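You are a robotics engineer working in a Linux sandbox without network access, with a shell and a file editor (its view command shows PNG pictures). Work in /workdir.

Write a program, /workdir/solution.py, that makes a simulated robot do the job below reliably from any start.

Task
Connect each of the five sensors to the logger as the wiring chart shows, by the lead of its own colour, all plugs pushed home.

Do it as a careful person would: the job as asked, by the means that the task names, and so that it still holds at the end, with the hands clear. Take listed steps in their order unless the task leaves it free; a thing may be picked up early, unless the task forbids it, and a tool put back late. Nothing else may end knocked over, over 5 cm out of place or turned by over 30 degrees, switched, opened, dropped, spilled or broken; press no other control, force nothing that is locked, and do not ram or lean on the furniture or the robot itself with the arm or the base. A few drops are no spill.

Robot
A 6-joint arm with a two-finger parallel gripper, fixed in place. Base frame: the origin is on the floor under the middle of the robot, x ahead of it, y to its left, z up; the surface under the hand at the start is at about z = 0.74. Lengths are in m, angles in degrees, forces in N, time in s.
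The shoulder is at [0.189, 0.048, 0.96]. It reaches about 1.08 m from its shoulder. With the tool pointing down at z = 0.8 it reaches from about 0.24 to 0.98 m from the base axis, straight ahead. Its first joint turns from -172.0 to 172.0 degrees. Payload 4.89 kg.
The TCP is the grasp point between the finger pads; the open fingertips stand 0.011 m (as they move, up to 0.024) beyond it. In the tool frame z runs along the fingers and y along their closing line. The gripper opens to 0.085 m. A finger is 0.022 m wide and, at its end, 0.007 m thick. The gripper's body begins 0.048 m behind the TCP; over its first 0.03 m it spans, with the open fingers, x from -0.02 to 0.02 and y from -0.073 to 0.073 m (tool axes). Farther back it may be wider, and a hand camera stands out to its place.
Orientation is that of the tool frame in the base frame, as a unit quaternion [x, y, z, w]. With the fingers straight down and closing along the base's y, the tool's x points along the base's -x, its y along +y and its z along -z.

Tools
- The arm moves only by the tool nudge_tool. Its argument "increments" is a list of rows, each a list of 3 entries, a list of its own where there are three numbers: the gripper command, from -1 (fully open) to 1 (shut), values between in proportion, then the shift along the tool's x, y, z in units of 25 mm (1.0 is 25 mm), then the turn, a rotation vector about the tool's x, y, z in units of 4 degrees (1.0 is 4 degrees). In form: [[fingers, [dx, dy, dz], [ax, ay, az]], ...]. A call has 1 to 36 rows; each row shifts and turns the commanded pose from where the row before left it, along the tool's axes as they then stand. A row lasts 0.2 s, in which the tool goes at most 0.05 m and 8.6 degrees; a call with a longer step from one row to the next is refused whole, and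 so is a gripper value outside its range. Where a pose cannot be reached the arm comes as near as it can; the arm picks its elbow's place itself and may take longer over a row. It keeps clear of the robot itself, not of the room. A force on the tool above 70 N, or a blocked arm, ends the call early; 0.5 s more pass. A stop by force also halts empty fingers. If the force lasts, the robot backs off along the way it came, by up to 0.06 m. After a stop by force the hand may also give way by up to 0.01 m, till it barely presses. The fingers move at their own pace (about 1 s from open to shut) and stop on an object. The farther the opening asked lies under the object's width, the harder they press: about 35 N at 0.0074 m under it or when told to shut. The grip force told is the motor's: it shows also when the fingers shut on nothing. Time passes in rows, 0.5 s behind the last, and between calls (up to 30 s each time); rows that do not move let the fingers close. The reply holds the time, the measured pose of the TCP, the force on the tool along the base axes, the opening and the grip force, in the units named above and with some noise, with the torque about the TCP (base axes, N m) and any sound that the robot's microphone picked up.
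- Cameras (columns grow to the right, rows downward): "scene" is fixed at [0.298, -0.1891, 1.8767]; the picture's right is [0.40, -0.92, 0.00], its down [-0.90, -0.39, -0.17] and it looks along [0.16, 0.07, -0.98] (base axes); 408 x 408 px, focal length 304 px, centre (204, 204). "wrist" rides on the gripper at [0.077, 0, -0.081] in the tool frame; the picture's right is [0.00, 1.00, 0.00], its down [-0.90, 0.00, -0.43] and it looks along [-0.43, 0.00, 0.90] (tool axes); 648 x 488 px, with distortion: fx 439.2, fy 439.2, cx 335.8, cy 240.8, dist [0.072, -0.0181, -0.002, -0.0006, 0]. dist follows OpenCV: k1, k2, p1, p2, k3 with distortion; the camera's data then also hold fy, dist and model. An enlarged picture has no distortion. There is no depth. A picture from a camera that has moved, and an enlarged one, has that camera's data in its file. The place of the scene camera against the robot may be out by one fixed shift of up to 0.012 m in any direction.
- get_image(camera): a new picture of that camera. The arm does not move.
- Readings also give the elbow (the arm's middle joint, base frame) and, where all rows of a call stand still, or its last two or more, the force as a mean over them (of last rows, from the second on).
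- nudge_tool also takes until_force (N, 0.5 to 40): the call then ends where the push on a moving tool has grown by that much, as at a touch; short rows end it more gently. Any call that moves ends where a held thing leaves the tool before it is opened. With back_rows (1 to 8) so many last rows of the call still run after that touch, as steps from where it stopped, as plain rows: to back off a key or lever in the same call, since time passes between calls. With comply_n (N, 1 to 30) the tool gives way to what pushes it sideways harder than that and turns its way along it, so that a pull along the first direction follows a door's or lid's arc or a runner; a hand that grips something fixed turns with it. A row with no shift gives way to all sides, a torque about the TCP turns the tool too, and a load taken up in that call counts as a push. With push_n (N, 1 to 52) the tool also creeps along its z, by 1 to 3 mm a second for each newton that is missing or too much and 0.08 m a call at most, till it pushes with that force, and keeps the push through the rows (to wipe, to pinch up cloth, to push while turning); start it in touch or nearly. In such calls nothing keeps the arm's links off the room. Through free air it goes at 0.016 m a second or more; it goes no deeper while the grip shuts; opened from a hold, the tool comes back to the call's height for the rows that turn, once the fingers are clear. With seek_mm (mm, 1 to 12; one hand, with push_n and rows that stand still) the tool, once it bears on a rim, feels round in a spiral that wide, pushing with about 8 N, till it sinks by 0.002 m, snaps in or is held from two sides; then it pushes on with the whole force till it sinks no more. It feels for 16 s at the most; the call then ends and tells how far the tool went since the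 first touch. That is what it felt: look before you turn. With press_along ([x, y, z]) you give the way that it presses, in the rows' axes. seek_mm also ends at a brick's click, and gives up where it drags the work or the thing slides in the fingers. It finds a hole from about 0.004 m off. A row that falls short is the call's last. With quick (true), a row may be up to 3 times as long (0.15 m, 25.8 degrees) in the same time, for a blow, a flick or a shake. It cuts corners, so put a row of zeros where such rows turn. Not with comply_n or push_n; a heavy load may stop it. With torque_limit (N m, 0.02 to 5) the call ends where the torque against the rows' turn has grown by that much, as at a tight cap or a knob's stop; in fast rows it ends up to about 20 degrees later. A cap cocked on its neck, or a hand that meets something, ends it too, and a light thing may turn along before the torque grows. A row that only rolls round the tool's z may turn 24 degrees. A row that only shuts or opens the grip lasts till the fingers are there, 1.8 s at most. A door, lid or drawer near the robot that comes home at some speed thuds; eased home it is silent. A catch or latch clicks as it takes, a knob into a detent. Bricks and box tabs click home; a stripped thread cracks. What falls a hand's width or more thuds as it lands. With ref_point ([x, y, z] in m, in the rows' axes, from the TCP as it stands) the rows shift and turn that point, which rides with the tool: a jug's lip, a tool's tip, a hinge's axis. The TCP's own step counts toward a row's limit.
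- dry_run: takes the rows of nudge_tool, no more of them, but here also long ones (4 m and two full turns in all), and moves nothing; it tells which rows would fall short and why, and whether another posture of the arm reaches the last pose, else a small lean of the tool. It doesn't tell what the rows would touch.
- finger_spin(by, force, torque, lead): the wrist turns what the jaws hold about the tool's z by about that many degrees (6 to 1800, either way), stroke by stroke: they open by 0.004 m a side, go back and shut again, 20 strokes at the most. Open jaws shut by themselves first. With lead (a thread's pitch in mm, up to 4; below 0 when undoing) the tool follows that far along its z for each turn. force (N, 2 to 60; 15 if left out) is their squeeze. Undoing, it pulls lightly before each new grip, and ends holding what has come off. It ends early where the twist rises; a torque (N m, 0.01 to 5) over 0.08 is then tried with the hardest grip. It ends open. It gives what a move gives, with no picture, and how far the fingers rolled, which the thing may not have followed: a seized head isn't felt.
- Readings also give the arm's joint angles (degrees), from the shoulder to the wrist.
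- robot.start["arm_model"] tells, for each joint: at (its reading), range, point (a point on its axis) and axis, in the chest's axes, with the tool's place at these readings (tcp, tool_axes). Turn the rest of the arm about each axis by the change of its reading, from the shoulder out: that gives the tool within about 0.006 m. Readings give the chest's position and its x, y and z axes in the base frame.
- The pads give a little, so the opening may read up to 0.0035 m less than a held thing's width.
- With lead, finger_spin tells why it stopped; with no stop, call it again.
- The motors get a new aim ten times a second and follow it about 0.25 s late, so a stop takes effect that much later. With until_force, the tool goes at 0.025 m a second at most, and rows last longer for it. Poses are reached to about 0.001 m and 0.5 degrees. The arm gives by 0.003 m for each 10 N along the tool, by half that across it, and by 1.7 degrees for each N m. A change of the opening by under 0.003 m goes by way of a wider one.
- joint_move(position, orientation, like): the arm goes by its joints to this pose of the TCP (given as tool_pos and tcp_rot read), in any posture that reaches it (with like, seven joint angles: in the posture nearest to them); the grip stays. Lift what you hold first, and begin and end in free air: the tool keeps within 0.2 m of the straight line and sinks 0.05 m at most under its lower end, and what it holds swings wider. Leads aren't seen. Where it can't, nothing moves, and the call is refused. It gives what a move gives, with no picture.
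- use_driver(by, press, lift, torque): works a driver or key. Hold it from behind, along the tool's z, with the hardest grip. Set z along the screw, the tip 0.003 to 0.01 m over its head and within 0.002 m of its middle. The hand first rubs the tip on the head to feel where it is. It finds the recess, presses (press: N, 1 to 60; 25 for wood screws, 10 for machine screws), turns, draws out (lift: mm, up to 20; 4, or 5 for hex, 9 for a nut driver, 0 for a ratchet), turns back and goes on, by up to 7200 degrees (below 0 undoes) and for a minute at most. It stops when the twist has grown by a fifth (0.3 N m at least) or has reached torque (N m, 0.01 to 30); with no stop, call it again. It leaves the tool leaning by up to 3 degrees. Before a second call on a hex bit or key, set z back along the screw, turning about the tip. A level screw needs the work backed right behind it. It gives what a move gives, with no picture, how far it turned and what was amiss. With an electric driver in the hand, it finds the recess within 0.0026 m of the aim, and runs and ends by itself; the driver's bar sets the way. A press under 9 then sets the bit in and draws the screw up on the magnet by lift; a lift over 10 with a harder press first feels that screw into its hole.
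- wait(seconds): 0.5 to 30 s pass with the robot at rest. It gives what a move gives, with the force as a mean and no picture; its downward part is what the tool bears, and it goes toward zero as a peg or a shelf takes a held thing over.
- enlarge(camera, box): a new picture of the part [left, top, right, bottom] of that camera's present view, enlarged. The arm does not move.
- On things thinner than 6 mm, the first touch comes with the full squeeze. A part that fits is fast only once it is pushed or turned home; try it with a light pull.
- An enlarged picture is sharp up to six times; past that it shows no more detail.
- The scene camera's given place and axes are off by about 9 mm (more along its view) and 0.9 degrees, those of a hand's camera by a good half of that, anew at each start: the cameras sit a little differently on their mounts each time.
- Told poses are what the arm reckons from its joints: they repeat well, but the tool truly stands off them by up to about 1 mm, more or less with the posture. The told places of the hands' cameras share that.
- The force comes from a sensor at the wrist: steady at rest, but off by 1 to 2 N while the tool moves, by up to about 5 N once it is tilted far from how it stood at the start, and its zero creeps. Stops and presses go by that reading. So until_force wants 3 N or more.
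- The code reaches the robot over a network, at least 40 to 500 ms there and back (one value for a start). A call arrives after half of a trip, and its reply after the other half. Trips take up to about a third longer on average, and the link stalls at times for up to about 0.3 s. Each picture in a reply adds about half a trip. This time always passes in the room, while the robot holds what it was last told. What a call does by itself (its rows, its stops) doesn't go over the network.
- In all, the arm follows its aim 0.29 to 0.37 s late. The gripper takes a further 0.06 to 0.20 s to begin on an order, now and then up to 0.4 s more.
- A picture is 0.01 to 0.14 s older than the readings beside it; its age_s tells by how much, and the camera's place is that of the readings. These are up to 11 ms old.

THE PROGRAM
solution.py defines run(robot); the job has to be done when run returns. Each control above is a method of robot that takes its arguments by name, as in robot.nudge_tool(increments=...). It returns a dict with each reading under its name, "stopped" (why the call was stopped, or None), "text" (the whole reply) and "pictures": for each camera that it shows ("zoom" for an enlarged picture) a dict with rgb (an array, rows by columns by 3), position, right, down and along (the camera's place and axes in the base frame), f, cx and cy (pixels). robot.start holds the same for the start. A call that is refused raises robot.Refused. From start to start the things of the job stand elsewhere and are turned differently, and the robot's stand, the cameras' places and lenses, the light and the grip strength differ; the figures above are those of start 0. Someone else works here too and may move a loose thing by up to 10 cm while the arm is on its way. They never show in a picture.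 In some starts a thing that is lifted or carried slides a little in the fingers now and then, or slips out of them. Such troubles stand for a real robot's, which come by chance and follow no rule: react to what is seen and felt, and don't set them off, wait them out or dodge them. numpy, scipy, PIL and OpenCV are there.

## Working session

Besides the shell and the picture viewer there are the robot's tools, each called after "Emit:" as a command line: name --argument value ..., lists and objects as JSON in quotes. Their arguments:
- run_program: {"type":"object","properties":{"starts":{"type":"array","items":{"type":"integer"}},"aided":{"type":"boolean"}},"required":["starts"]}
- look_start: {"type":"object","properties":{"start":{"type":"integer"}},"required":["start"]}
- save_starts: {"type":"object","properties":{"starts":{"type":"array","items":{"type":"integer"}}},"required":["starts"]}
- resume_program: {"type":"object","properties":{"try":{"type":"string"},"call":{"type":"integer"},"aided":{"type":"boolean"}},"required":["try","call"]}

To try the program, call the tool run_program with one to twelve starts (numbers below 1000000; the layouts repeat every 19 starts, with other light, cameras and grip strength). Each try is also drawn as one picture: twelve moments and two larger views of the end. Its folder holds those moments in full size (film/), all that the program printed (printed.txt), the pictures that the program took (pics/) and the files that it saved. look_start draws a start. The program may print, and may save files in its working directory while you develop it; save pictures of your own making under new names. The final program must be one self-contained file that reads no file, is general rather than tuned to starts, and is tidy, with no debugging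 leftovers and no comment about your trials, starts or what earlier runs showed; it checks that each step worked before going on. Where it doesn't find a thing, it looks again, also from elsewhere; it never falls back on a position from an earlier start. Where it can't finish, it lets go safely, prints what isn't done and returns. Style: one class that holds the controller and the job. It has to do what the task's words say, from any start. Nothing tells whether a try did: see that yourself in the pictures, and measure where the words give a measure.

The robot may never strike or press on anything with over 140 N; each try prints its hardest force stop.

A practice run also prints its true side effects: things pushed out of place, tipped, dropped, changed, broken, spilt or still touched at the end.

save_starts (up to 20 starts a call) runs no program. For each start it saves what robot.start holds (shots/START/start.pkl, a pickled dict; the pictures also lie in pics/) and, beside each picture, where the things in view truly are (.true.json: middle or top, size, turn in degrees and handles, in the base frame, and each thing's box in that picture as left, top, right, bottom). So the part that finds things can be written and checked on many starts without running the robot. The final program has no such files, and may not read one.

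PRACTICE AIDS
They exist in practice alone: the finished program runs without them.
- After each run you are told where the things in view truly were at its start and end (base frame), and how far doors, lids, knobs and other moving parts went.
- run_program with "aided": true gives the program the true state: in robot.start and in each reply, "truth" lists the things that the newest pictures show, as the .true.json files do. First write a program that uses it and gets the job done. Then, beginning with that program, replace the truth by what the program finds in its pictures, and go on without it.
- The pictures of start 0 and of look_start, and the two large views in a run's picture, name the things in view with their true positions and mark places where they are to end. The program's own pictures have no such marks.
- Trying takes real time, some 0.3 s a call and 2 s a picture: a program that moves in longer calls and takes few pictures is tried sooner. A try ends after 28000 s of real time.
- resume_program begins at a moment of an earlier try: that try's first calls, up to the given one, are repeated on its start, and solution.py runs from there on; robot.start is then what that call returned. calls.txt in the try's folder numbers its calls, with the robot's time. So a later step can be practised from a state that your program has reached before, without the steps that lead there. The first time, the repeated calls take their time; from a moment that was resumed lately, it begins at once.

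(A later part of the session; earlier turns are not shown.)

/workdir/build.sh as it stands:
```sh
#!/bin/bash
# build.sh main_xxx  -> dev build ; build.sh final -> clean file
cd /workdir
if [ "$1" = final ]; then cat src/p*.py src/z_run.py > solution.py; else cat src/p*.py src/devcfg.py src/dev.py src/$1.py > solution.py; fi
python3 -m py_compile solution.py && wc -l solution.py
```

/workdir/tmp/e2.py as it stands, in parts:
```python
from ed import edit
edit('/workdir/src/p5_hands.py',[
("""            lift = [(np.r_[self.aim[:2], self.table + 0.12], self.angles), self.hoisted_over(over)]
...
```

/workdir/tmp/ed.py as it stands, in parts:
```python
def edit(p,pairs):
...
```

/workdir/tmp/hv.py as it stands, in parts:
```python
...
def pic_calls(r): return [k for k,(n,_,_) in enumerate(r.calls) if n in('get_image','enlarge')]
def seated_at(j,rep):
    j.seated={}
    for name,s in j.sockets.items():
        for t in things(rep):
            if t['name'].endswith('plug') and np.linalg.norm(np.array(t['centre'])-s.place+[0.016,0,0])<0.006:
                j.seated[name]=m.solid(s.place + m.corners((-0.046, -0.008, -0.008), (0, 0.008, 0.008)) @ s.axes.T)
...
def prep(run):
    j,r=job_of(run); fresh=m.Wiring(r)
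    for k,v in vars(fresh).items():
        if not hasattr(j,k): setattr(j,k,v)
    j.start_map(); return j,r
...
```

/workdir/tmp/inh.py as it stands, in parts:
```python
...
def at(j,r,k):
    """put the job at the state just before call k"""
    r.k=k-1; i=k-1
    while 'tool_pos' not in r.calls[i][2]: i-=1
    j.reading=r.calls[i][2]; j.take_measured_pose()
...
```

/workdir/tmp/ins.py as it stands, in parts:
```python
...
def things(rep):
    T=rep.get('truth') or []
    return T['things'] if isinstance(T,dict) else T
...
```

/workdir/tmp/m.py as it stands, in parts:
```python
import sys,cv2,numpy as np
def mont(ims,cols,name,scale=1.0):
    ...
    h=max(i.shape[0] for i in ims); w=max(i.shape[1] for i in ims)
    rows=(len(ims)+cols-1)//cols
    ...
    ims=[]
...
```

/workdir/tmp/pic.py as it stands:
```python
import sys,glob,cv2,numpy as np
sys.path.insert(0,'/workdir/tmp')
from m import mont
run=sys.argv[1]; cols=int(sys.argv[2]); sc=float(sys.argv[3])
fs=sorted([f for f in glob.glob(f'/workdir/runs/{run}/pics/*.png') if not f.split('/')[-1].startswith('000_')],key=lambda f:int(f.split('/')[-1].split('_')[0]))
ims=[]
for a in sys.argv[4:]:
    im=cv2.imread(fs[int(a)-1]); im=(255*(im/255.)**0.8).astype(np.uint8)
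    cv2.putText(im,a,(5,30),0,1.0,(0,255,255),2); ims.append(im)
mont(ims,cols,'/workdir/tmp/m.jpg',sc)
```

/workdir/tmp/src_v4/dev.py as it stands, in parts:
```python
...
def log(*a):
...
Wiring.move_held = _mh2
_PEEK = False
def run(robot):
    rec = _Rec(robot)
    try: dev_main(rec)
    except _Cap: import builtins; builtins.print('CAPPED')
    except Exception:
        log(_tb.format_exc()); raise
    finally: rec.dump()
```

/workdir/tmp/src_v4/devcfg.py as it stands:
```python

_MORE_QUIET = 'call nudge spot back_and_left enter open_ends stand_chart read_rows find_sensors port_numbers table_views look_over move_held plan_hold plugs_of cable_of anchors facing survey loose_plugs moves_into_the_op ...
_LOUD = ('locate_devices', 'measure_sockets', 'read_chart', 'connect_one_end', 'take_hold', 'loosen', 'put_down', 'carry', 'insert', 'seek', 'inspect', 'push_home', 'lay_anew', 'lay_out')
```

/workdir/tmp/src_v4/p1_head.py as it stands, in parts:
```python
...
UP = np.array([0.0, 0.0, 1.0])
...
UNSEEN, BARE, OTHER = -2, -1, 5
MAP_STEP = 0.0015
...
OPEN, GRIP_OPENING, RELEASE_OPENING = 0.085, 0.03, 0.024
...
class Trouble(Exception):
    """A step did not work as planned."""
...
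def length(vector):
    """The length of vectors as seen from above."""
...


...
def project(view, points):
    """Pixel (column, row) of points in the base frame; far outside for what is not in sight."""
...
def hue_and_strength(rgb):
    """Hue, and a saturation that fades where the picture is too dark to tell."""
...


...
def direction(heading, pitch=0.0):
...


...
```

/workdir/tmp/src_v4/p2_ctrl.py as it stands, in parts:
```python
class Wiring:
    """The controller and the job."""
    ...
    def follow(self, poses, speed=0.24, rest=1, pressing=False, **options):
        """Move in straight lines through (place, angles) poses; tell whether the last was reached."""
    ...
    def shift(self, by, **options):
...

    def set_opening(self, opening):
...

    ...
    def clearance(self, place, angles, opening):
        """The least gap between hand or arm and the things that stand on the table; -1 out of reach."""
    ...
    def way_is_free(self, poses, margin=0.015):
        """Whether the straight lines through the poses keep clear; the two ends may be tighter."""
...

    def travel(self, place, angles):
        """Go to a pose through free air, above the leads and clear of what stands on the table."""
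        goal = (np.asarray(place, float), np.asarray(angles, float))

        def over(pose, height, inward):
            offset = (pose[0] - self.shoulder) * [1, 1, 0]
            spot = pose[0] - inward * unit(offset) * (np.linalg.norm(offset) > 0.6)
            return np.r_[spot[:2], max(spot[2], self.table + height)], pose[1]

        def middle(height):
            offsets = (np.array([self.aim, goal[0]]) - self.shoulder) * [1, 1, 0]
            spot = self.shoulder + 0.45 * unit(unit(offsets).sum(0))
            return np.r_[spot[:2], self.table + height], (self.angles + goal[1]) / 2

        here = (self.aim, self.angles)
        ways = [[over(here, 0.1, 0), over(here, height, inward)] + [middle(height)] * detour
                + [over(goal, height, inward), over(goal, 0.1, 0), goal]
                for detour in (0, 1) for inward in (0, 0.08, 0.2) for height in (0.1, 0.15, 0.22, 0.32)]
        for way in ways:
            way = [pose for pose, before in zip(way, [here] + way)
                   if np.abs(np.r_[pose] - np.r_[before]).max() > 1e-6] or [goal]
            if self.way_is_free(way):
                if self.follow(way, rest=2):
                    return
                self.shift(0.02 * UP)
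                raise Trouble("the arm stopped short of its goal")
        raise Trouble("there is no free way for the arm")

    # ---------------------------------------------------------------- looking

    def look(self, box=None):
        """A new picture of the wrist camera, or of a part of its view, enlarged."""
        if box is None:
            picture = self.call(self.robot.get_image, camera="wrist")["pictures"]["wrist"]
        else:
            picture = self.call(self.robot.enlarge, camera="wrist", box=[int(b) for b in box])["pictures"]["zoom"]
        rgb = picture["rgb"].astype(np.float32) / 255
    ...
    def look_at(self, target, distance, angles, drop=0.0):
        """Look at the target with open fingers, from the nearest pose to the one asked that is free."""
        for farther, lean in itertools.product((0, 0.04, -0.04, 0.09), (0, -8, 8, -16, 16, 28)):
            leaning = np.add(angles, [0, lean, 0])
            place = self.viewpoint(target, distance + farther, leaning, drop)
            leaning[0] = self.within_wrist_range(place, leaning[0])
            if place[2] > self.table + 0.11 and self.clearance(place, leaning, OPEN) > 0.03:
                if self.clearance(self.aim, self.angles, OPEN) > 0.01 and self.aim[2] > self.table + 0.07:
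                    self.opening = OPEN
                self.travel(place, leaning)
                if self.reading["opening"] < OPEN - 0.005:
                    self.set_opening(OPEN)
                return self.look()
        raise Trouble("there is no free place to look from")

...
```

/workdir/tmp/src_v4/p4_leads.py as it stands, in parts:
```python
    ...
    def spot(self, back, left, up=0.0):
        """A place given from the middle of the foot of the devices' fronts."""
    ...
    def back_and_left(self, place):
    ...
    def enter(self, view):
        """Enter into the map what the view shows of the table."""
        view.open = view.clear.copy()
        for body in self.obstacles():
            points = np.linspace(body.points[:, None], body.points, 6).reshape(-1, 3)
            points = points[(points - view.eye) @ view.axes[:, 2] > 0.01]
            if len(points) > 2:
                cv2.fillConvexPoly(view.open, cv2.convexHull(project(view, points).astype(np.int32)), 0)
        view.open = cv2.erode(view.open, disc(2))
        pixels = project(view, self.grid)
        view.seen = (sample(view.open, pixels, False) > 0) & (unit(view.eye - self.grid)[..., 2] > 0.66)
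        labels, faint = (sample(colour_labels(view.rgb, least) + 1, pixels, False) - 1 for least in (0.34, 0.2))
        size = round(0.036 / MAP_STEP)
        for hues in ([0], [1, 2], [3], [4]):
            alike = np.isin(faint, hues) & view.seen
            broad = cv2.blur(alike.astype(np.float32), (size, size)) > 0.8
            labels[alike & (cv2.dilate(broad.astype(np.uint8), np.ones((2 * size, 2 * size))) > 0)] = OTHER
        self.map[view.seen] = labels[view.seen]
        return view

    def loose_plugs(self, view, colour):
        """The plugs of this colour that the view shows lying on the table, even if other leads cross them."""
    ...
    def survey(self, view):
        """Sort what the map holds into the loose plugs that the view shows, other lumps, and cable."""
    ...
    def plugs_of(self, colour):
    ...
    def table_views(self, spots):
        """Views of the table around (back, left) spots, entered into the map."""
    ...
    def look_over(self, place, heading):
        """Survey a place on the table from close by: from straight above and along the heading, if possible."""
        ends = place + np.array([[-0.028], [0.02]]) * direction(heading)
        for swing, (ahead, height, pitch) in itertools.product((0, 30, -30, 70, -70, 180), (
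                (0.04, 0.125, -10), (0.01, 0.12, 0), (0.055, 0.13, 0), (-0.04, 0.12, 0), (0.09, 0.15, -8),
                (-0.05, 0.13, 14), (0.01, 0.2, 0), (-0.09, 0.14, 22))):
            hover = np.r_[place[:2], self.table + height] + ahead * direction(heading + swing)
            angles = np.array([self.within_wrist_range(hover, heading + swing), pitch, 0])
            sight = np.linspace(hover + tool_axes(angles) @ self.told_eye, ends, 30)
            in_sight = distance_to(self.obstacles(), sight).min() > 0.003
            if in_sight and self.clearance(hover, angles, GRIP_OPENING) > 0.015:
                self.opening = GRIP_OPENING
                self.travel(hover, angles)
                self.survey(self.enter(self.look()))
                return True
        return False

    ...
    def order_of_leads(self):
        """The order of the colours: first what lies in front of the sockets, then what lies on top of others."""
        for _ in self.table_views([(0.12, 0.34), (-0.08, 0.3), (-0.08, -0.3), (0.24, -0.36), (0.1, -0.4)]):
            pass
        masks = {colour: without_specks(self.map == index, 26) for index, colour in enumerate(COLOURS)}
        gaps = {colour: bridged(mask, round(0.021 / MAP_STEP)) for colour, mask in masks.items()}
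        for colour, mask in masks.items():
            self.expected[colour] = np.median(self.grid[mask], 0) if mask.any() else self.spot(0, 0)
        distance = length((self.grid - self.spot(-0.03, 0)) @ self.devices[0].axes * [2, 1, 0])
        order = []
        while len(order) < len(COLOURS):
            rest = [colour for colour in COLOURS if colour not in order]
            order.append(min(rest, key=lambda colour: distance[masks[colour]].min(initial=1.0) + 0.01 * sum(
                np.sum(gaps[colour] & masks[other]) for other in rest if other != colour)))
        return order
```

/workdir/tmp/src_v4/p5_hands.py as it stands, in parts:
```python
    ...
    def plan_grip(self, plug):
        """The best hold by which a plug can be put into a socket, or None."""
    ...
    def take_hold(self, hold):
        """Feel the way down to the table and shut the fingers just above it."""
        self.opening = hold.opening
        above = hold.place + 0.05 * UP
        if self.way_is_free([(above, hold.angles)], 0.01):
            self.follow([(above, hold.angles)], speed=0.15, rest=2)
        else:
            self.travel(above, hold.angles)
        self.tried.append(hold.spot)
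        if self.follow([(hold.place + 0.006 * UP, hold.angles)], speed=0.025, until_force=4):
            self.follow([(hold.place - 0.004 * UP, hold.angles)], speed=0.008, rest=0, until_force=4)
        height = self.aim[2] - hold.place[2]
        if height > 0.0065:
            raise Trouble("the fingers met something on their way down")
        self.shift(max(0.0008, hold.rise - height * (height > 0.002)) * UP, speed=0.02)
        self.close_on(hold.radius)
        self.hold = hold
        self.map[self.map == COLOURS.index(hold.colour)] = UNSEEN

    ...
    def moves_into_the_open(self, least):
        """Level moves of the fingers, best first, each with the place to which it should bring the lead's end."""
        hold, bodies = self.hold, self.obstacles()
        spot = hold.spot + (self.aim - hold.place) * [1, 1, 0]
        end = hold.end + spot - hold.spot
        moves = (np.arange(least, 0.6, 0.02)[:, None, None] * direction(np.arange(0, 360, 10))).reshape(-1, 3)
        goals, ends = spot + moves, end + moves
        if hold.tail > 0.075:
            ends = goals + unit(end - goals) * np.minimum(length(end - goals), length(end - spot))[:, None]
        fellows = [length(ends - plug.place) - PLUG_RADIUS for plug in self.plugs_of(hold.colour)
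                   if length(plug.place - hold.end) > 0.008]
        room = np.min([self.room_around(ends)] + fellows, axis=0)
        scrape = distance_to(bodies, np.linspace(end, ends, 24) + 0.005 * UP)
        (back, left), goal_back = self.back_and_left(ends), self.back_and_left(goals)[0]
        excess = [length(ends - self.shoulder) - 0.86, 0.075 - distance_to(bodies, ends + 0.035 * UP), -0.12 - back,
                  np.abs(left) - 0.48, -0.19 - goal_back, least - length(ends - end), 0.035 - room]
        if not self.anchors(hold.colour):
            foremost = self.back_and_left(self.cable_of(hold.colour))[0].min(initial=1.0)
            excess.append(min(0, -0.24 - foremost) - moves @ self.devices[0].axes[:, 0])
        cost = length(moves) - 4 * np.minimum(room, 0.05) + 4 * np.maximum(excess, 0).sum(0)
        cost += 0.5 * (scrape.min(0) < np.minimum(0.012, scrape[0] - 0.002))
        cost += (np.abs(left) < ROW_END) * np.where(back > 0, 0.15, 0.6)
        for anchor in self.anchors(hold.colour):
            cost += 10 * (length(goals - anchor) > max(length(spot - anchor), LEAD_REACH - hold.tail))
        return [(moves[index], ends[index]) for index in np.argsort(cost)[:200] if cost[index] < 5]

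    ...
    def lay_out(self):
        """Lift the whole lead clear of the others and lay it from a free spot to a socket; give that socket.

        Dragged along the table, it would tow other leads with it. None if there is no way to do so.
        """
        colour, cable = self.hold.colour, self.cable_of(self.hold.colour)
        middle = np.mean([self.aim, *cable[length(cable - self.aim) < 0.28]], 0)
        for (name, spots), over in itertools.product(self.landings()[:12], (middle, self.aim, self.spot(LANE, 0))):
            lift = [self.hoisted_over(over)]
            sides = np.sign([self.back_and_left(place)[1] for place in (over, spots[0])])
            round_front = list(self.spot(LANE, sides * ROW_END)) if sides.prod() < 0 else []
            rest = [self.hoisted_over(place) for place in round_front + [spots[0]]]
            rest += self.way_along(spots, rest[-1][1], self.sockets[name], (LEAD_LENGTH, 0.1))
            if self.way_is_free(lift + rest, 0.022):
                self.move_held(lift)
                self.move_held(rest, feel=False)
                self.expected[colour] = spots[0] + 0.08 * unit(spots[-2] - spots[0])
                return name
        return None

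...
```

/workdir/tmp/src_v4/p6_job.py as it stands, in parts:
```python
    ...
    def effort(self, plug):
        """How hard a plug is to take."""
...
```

View /workdir/tmp/m.jpg

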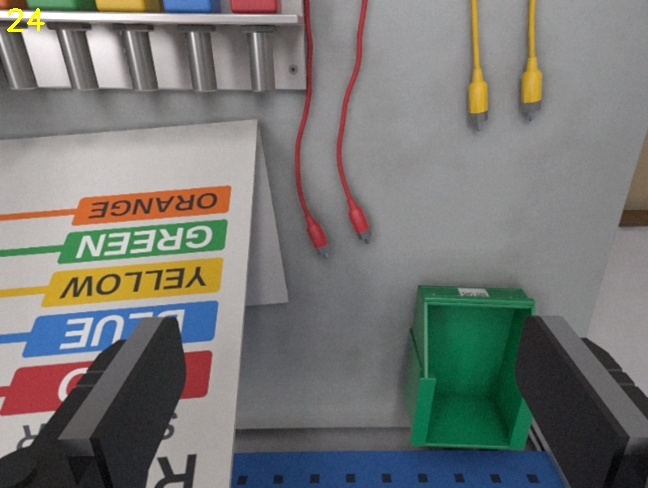

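```bash
cd /workdir/tmp; cat inh.py | head -30; cat > t14.py <<'E'
from hv import *
j,r=prep('016_start53'); P=pic_calls(r); k=P[23]; at(j,r,k); seated_at(j,r.calls[k][2])
v=j.enter(j.look()); j.survey(v)
for p in j.plugs_of('red'): print(p.place,j.effort(p), j.plan_grip(p))
p=min(j.plugs_of('red'),key=j.effort)
def tr(place,angles):
    print('goal',place,angles,j.clearance(place,angles,.03),j.clearance(place,angles,.085),'here',j.aim,j.angles,j.clearance(j.aim,j.angles,.085))
    for op in (.03,.085):
        print([round(j.clearance(np.r_[place[:2],z],angles,op),3) for z in np.arange(place[2],1.08,.025)])
    raise SystemExit
j.travel=tr
j.look_over(p.place,p.heading)
E
python3 t14.py
```

```text
from st import *
import os
def job_of(run):
    r=replay.Replay('/workdir/runs/'+run); j=m.Wiring(r)
    f='/workdir/runs/'+run+'/state.pkl'
    if os.path.exists(f): vars(j).update(pickle.load(open(f,'rb'))[0])
    else:
        j.locate_devices(); j.feel_table(); j.measure_sockets(); j.ports=j.read_chart()
        pickle.dump(({k:v for k,v in vars(j).items() if k not in('robot','reading','wide')},[]),open(f,'wb'))
    return j,r
def at(j,r,k):
    """put the job at the state just before call k"""
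    r.k=k-1; i=k-1
    while 'tool_pos' not in r.calls[i][2]: i-=1
    j.reading=r.calls[i][2]; j.take_measured_pose()
def things(rep):
    T=rep.get('truth') or []
    return T['things'] if isinstance(T,dict) else T
def draw(v,p,col=(255,0,255),im=None):
    if im is None: im=bgr(np.clip(v.rgb,0,1)**0.75)
    pts,_=m.plug_outline(v.eye,np.r_[p.place,p.heading,p.pitch][None])
    for q in m.project(v,pts[0]): cv2.circle(im,(int(q[0]*16),int(q[1]*16)),24,col,-1,cv2.LINE_AA,4)
    return im
if __name__=='__main__':
  ims=[]
  for run in sys.argv[1:]:
    j,r=job_of(run); E=[]
    for k,(name,kw,rep) in enumerate(r.calls):
        if name!='enlarge': continue
        at(j,r,k); tool,ax=j.measured_pose(); hand=ax*[-1,1,-1]
[0.6997 0.1936 0.7478] 1.3837420145670571 namespace(colour='red', spot=array([0.6997, 0.1936, 0.7478]), end=array([0.6997, 0.1936, 0.7478]), tail=0.0, radius=0.007, place=array([0.6997, 0.1936, 0.7636]), angles=array([20.3587,  0.    ,  0.    ]), opening=np.float64(0.03), rise=0.001, cost=np.float64(1.3837420145670571))
[0.7158 0.1526 0.7478] 12.673658899607073 None
goal [0.7372 0.2075 0.8653] [ 20.3587 -10.       0.    ] 0.02266129326722735 0.02266129326722735 here [0.6079 0.1748 1.0634] [-0.229 -0.115  0.229] 0.12815258270602964
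[np.float64(0.023), np.float64(0.02), np.float64(0.02), np.float64(0.02), np.float64(0.023), np.float64(0.031), np.float64(0.039), np.float64(0.046), np.float64(0.058)]
[np.float64(0.023), np.float64(0.019), np.float64(0.016), np.float64(0.013), np.float64(0.013), np.float64(0.013), np.float64(0.032), np.float64(0.033), np.float64(0.048)]
```

```bash
cd /workdir/tmp; cat seat.py; python3 seat.py $(cd ../runs; ls -d 016_*) 2>&1 | cut -c1-220; for s in 20 21 44 50 55; do python3 dg.py ../runs/016_start$s | grep -v "grip c[0-9.]* \(rise \)\?\(LAY [^ ]* \)\?IN$" | cut -c1-200; done
```

```text
"""seat.py RUN: history of the seated plugs' true places"""
import sys,pickle,numpy as np
def things(rep):
    T=rep.get('truth') or []
    return T['things'] if isinstance(T,dict) else T
for run in sys.argv[1:]:
    C=pickle.load(open(f'/workdir/runs/{run}/rec.pkl','rb')); H={}
    for k,(n,kw,rep) in enumerate(C):
        if n!='get_image': continue
        for t in things(rep):
            c=t['centre']
            if t['name'].endswith('plug') and 0.78<c[2]<0.795:
                key=(t['name'][:3],round(c[1]*50)); v=(c[0],t.get('yaw'),t.get('tilt'))
                h=H.setdefault(key,[])
                if not h or h[-1][1][0]!=v[0] or abs(h[-1][1][1]-v[1])>1: h.append((k,v))
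    print(run)
    for key,h in H.items():
        if len(h)>1 or h[0][1][1] not in(-89,-90,-91): print(' ',key,' '.join(f'#{k}:{v[0]}/{v[1]}/{v[2]}' for k,v in h))
016_start16
  ('ora', -9) #75:0.574/-90.0/92 #107:0.573/-90.0/92
  ('ora', 0) #107:0.574/90.0/90
  ('gre', 2) #245:0.573/88.0/87
016_start20
  ('yel', -21) #192:0.474/89.0/90
  ('red', -2) #228:0.474/-90.0/88 #325:0.473/-89.0/89
  ('red', -17) #260:0.474/90.0/88
  ('gre', -23) #413:0.474/111.0/90
016_start21
  ('yel', -13) #174:0.674/90.0/90
  ('blu', -7) #263:0.674/90.0/90
  ('gre', -15) #400:0.673/-90.0/88 #429:0.673/-94.0/90
016_start44
  ('red', -9) #106:0.574/90.0/90
016_start45
  ('ora', -5) #147:0.523/-87.0/93
  ('gre', -3) #381:0.524/90.0/91
016_start46
  ('ora', -5) #243:0.524/91.0/90
016_start49
  ('blu', 4) #102:0.524/90.0/90
  ('ora', -3) #168:0.524/89.0/89
  ('red', 6) #204:0.524/-90.0/88 #236:0.524/-88.0/89
  ('gre', -1) #303:0.524/90.0/90
016_start50
  ('red', -12) #178:0.624/90.0/90
  ('yel', -16) #247:0.624/16.0/91 #280:0.624/18.0/91 #311:0.624/21.0/91 #369:0.624/25.0/91 #401:0.624/32.0/91
  ('gre', -18) #401:0.623/166.0/87
016_start51
  ('red', -7) #106:0.474/90.0/91
  ('gre', 2) #373:0.473/90.0/87
016_start52
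  ('ora', -5) #105:0.474/90.0/91
  ('gre', -3) #378:0.473/91.0/87
016_start53
  ('gre', -1) #340:0.473/91.0/87
016_start55
  ('yel', -16) #309:0.524/89.0/90
  ('red', -12) #376:0.524/90.0/90
#73 t135 orange p21(0.350,0.130)h62 LOOSEN p22 orange body(0.353,0.137) c2.1 MOVE (0.039,0.022)
#323 t668 green p52(0.731,-0.699)h-23 LOOSEN p53 green body(0.732,-0.699) c1.9 lean26 MOVE (-0.067,0.080)
#411 t853 inspect re:-0.6 or:-0.6 ye:-0.4 gr:-0.5 bl:-0.6 2:-0.8 3:-0.9 4:-0.7 5:-0.9 1:-0.8
#172 t344 blue p33(0.917,-0.368)h38 LOOSEN p34 blue body(0.917,-0.367) c1.9 lean26 MOVE (-0.042,0.015)
#329 t683 green p52(0.852,-0.575)h-54 LOOSEN p53 green body(0.852,-0.575) c2.0 lean26 MOVE (-0.117,0.043)
#347 t715 green p55(0.750,-0.596)h-74 LOOSEN p56 green body(0.750,-0.596) c2.0 lean26 MOVE (-0.035,0.042)
#427 t886 inspect re:-0.9 or:-0.9 ye:-0.9 gr:-1.1 bl:-0.8 2:-0.8 3:-0.7 4:-1.7 5:-0.3 1:-0.9
#173 t353 green p33(0.782,-0.580)h-4 LOOSEN p34 green body(0.781,-0.580) c2.0 lean26 MOVE (-0.050,0.042)
#321 t675 orange NOPLUG LOOSEN p64 orange cable(0.718,-0.364) c3.4 MOVE (-0.042,-0.074)
#426 t878 inspect re:-0.6 or:-0.8 ye:-0.6 gr:-0.6 bl:-0.6 2:-0.4 3:-0.3 4:-0.1 5:-0.4 1:-0.4
#309 t641 green p49(0.836,-0.578)h-17 LOOSEN p50 green body(0.836,-0.578) c1.9 lean26 MOVE (-0.080,0.067)
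#399 t830 inspect re:-0.8 or:-0.3 ye:-0.6 gr:-0.7 bl:-0.6 2:-0.5 3:-0.4 4:-0.3 5:-0.2 1:-0.5
#374 t896 inspect re:-0.8 or:-1.0 ye:-1.0 gr:-0.9 bl:-0.8 2:-0.8 3:-0.6 4:-1.7 5:-0.8 1:-0.7
```

```bash
cd /workdir/tmp; python3 dg.py ../runs/016_start44 | cut -c1-150; python3 pic.py 016_start44 3 0.8 51 52 53 63 64 65
```

```text
#35 t48 red p17(0.602,0.219)h-6 grip c1.3 LAY (0.739,0.283) IN
#71 t132 red p21(0.699,0.258)h9 grip c1.2 IN
#104 t203 yellow p25(0.590,0.322)h-26 grip c1.3 LAY (0.648,0.313) IN
#140 t283 yellow p29(0.559,0.262)h31 grip c1.3 IN
#173 t353 green p33(0.782,-0.580)h-4 LOOSEN p34 green body(0.781,-0.580) c2.0 lean26 MOVE (-0.050,0.042)
#190 t384 green p36(0.739,-0.535)h2 grip c1.3 LAY (0.681,-0.487) IN
#226 t462 green p40(0.584,-0.424)h5 grip c3.0 IN
#258 t533 blue p44(0.828,-0.458)h-8 grip c1.4 LAY (0.531,-0.488) IN
#292 t611 blue p48(0.445,-0.373)h-75 grip c1.3 IN
#321 t675 orange NOPLUG LOOSEN p64 orange cable(0.718,-0.364) c3.4 MOVE (-0.042,-0.074)
#360 t738 orange p66(0.717,-0.446)h-15 grip c1.4 LAY (0.651,-0.487) IN
#395 t814 orange p70(0.602,-0.473)h-33 grip c1.3 IN
#426 t878 inspect re:-0.6 or:-0.8 ye:-0.6 gr:-0.6 bl:-0.6 2:-0.4 3:-0.3 4:-0.1 5:-0.4 1:-0.4
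```

View /workdir/tmp/m.jpg

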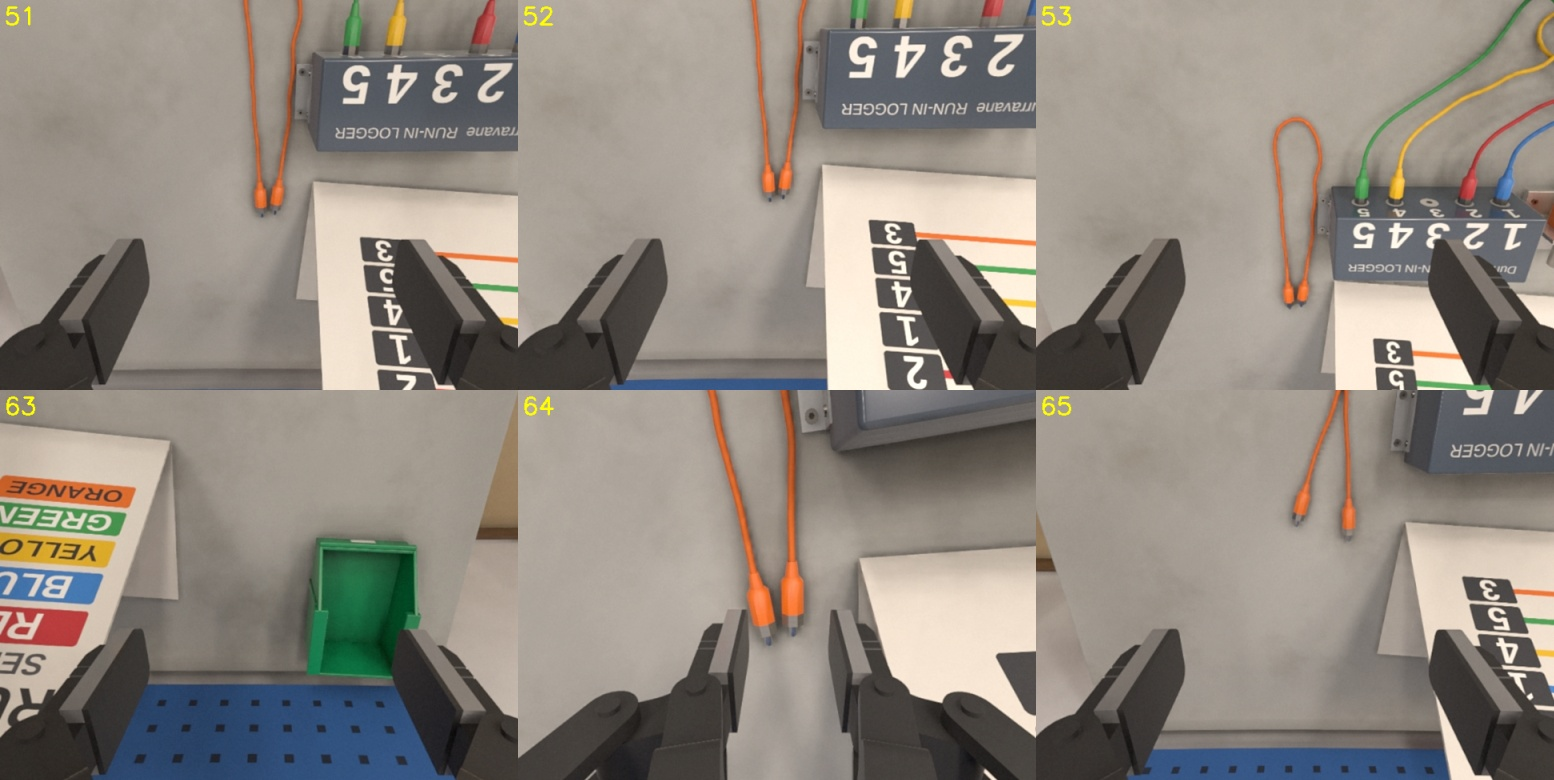

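```bash
cd /workdir/tmp; cat > t15.py <<'E'
from hv import *
j,r=prep(sys.argv[1]); P=pic_calls(r); col=sys.argv[2]; ims=[]
for a in sys.argv[3:]:
    k=P[int(a)-1]; at(j,r,k); seated_at(j,r.calls[k][2]); j.map[:]=m.UNSEEN
    fp=m.fit_plug
    def f2(*a):
        o=fp(*a); print('  fit',o.place.round(3),round(o.heading),round(o.score,2)); return o
    m.fit_plug=f2
    v=j.enter(j.look()); print(a,j.white,[ (p.place.round(3),round(p.score,2)) for p in j.loose_plugs(v,col)]); m.fit_plug=fp
    for t in things(r.calls[k][2]):
        if t['name']==col+' plug':
            q=m.project(v,np.array(t['centre'])-0.006*m.direction(t['yaw']+90)).astype(int); h,s=m.hue_and_strength(v.rgb[q[1]-2:q[1]+3,q[0]-2:q[0]+3]); print('  true',t['centre'],'hue',h.mean().round(1),s.mean().round(2))
    im=np.zeros(j.map.shape+(3,),np.uint8)
    from maps import PAL
    for kk,c in PAL.items(): im[j.map==kk]=c
    ims+=[cv2.resize(im[::-1,::-1],None,fx=.8,fy=.8,interpolation=0),bgr(v.rgb)]
mont(ims,2,'m.jpg')
E
python3 t15.py 016_start44 orange 51
```

```text
51 [1.0741 1.0044 0.92  ] []
  true [0.761, -0.368, 0.747] hue 17.8 0.74
  true [0.765, -0.389, 0.747] hue 17.7 0.73
```

View /workdir/tmp/m.jpg

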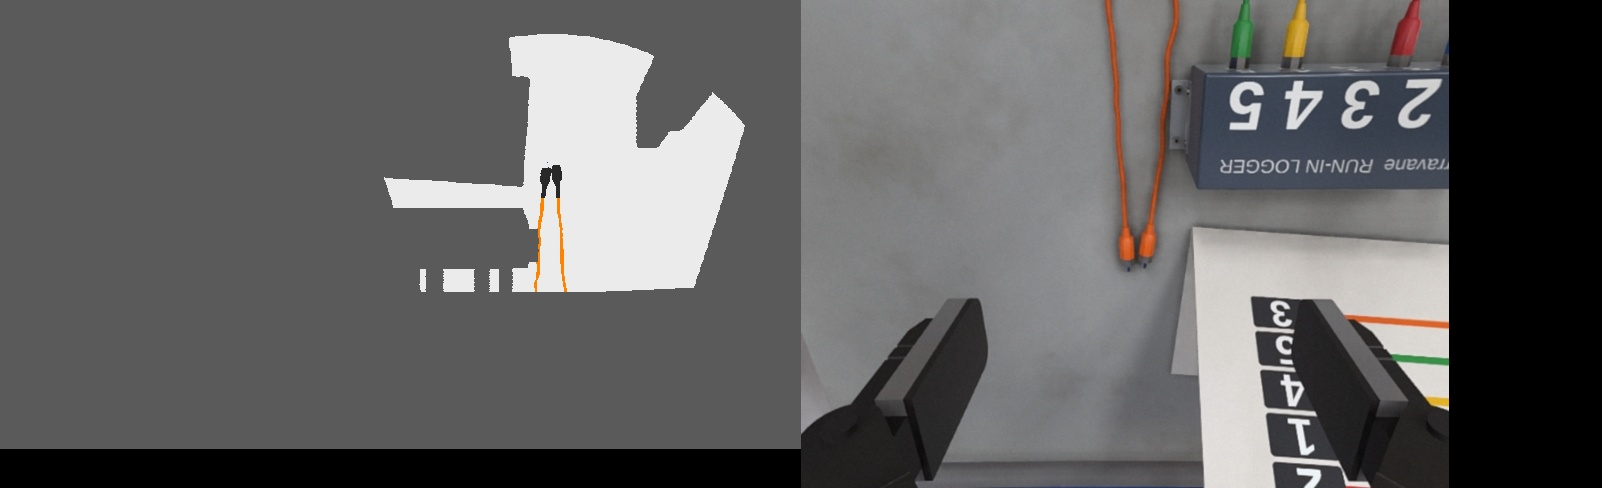

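```bash
cd /workdir/tmp; cat > e3.py <<'E'
from ed import edit
edit('/workdir/src/p4_leads.py',[
("""        size = round(0.036 / MAP_STEP)
""","""        size = round(0.054 / MAP_STEP)
        in_sight = np.maximum(cv2.blur(view.seen.astype(np.float32), (size, size)), 0.7)
"""),
("""            broad = cv2.blur(alike.astype(np.float32), (size, size)) > 0.8
            labels[alike & (cv2.dilate(broad.astype(np.uint8), np.ones((2 * size, 2 * size))) > 0)] = OTHER
""","""            broad = cv2.blur(alike.astype(np.float32), (size, size)) > 0.75 * in_sight
            labels[alike & ndimage.maximum_filter(broad, size * 3 // 2)] = OTHER
"""),
("""            if in_sight and self.clearance(hover, angles, GRIP_OPENING) > 0.015:
""","""            if in_sight and self.clearance(hover, angles, GRIP_OPENING) > 0.015 and self.way_to(hover, angles):
"""),
("""        for _ in self.table_views([(0.12, 0.34), (-0.08, 0.3), (-0.08, -0.3), (0.24, -0.36), (0.1, -0.4)]):
            pass
""","""        list(self.table_views([(0.12, 0.34), (-0.08, 0.3), (-0.08, -0.3), (0.24, -0.36), (0.1, -0.4)]))
"""),
])
edit('/workdir/src/p2_ctrl.py',[
("""    def travel(self, place, angles):
        \"\"\"Go to a pose through free air, above the leads and clear of what stands on the table.\"\"\"
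""","""    def way_to(self, place, angles):
        \"\"\"A way to a pose through free air, above the leads and clear of what stands on the table; or None.\"\"\"
"""),
(("        for way in ways:\n","    # ---------------------------------------------------------------- looking"),
"""        for margin, way in itertools.product((0.015, 0.01), ways):
            way = [pose for pose, before in zip(way, [here] + way)
                   if np.abs(np.r_[pose] - np.r_[before]).max() > 1e-6] or [goal]
            if self.way_is_free(way, margin):
                return way
        return None

    def travel(self, place, angles):
        way = self.way_to(place, angles)
        if way is None:
            raise Trouble("there is no free way for the arm")
        if not self.follow(way, rest=2):
            self.shift(0.02 * UP)
            raise Trouble("the arm stopped short of its goal")

"""),
("""            if place[2] > self.table + 0.11 and self.clearance(place, leaning, OPEN) > 0.03:
""","""            free = place[2] > self.table + 0.11 and self.clearance(place, leaning, OPEN) > 0.03
            if free and self.way_to(place, leaning):
"""),
])
edit('/workdir/src/p5_hands.py',[
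("""        self.opening = hold.opening
        above = hold.place + 0.05 * UP
""","""        self.tried.append(hold.spot)
        self.opening = hold.opening
        above = hold.place + 0.05 * UP
"""),
("""            self.travel(above, hold.angles)
        self.tried.append(hold.spot)
""","""            self.travel(above, hold.angles)
"""),
("""                  np.abs(left) - 0.48, -0.19 - goal_back, least - length(ends - end), 0.035 - room]
""","""                  back - 0.22, np.abs(left) - 0.48, -0.19 - goal_back, least - length(ends - end), 0.035 - room]
"""),
("""        middle = np.mean([self.aim, *cable[length(cable - self.aim) < 0.28]], 0)
""","""        middle = np.mean([self.aim, *cable[length(cable - self.aim) < 0.28]], 0)
        middle = self.spot(*np.clip(self.back_and_left(middle), (-0.04, -0.5), (0.2, 0.4)))
"""),
])
edit('/workdir/src/devcfg.py',[("way_along","way_along way_to")])
s=open('/workdir/src/dev.py').read()
s=s.replace("_PEEK = False\n","""_PEEK = False
_DROP = 0.0
_fo = Wiring.follow
_rng = np.random.default_rng()
def _fo2(self, poses, *a, **k):
    import sys
    if _DROP and sys._getframe(1).f_code.co_name == 'move_held' and self.reading['opening'] > 0.01 and _rng.random() < _DROP and getattr(self, 'ndrop', 0) < 4:
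        self.ndrop = getattr(self, 'ndrop', 0) + 1
        log('PRINT Trouble: DROP at', self.aim - self.spot(0, 0))
        self.set_opening(0.024); self.set_opening(0.0); self.sounds = self.sounds.replace('thud', '')
        return True
    return _fo(self, poses, *a, **k)
Wiring.follow = _fo2
""")
open('/workdir/src/dev.py','w').write(s)
E
python3 e3.py; python3 t15.py 016_start44 orange 51 52; python3 t14.py 2>&1 | tail -3; python3 maps.py
```

```text
  fit [ 0.762 -0.389  0.748] 8 0.79
  fit [ 0.764 -0.386  0.748] -40 0.62
  fit [ 0.758 -0.368  0.748] -4 0.81
  fit [ 0.762 -0.389  0.748] 8 0.79
  fit [ 0.758 -0.368  0.748] -4 0.81
51 [1.0741 1.0044 0.92  ] [(array([ 0.758, -0.368,  0.748]), np.float64(0.81)), (array([ 0.762, -0.389,  0.748]), np.float64(0.79))]
  true [0.761, -0.368, 0.747] hue 17.8 0.74
  true [0.765, -0.389, 0.747] hue 17.7 0.73
  fit [ 0.758 -0.368  0.748] -4 0.82
  fit [ 0.762 -0.389  0.748] 8 0.82
  fit [ 0.762 -0.389  0.748] 8 0.82
  fit [ 0.758 -0.368  0.748] -3 0.82
52 [1.0741 1.0044 0.92  ] [(array([ 0.758, -0.368,  0.748]), np.float64(0.82)), (array([ 0.762, -0.389,  0.748]), np.float64(0.82))]
  true [0.761, -0.368, 0.747] hue 17.4 0.72
  true [0.765, -0.389, 0.747] hue 17.5 0.7
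goal [0.7372 0.2075 0.8653] [ 20.3587 -10.       0.    ] 0.02266129326722735 0.02266129326722735 here [0.6079 0.1748 1.0634] [-0.229 -0.115  0.229] 0.12815258270602964
[np.float64(0.023), np.float64(0.02), np.float64(0.02), np.float64(0.02), np.float64(0.023), np.float64(0.031), np.float64(0.039), np.float64(0.046), np.float64(0.058)]
[np.float64(0.023), np.float64(0.019), np.float64(0.016), np.float64(0.013), np.float64(0.013), np.float64(0.013), np.float64(0.032), np.float64(0.033), np.float64(0.048)]
```

View /workdir/tmp/m.jpg

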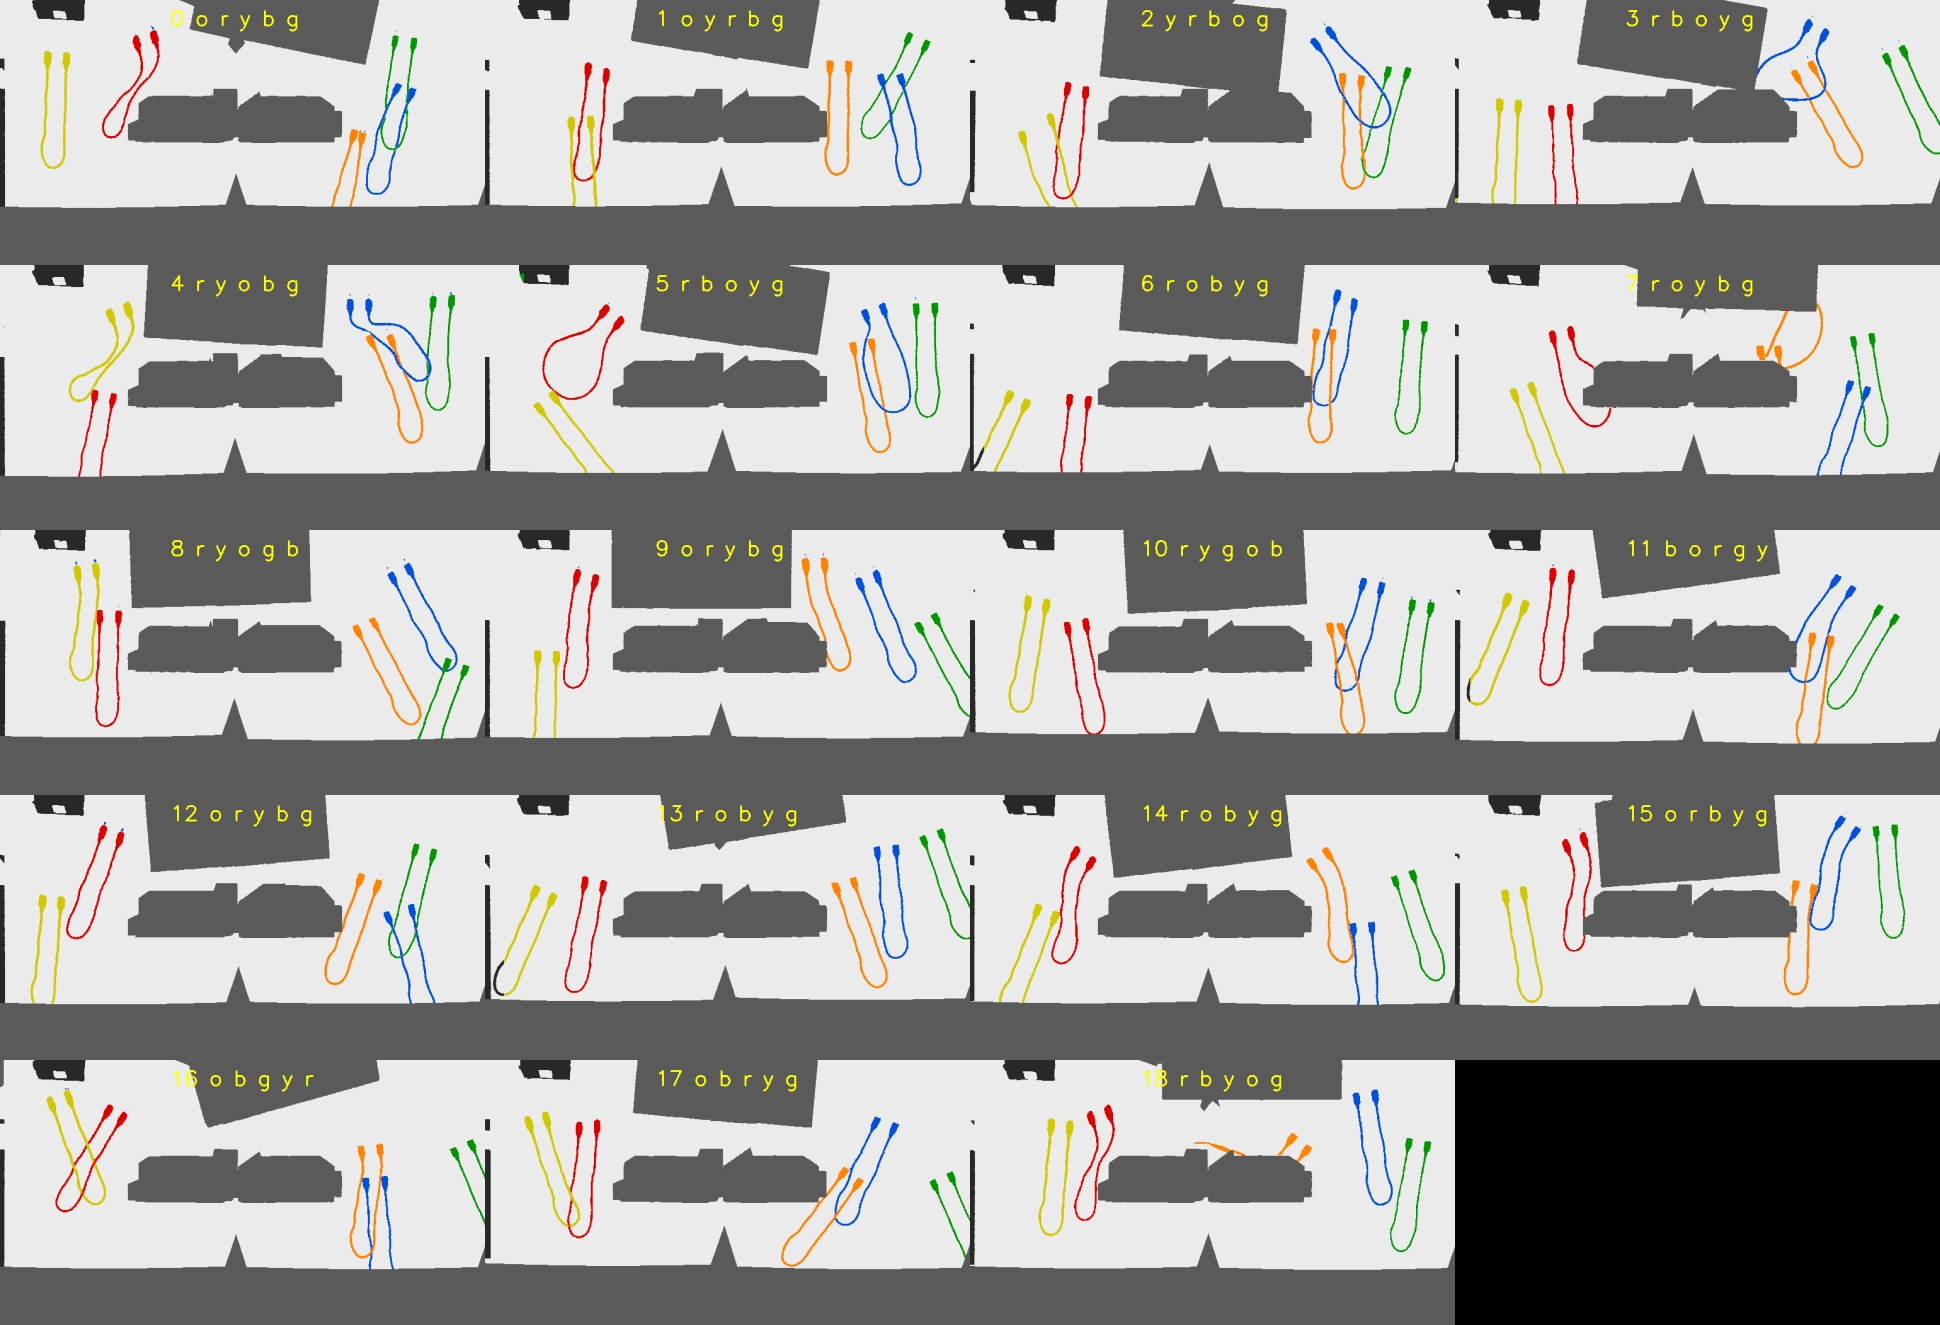

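```bash
cd /workdir; sed -i 's/^_MAXT = .*/_MAXT = 2000/; s/^_DROP = .*/_DROP = 0.035/' src/dev.py; ./build.sh main_all
```

```text
1663 solution.py
```

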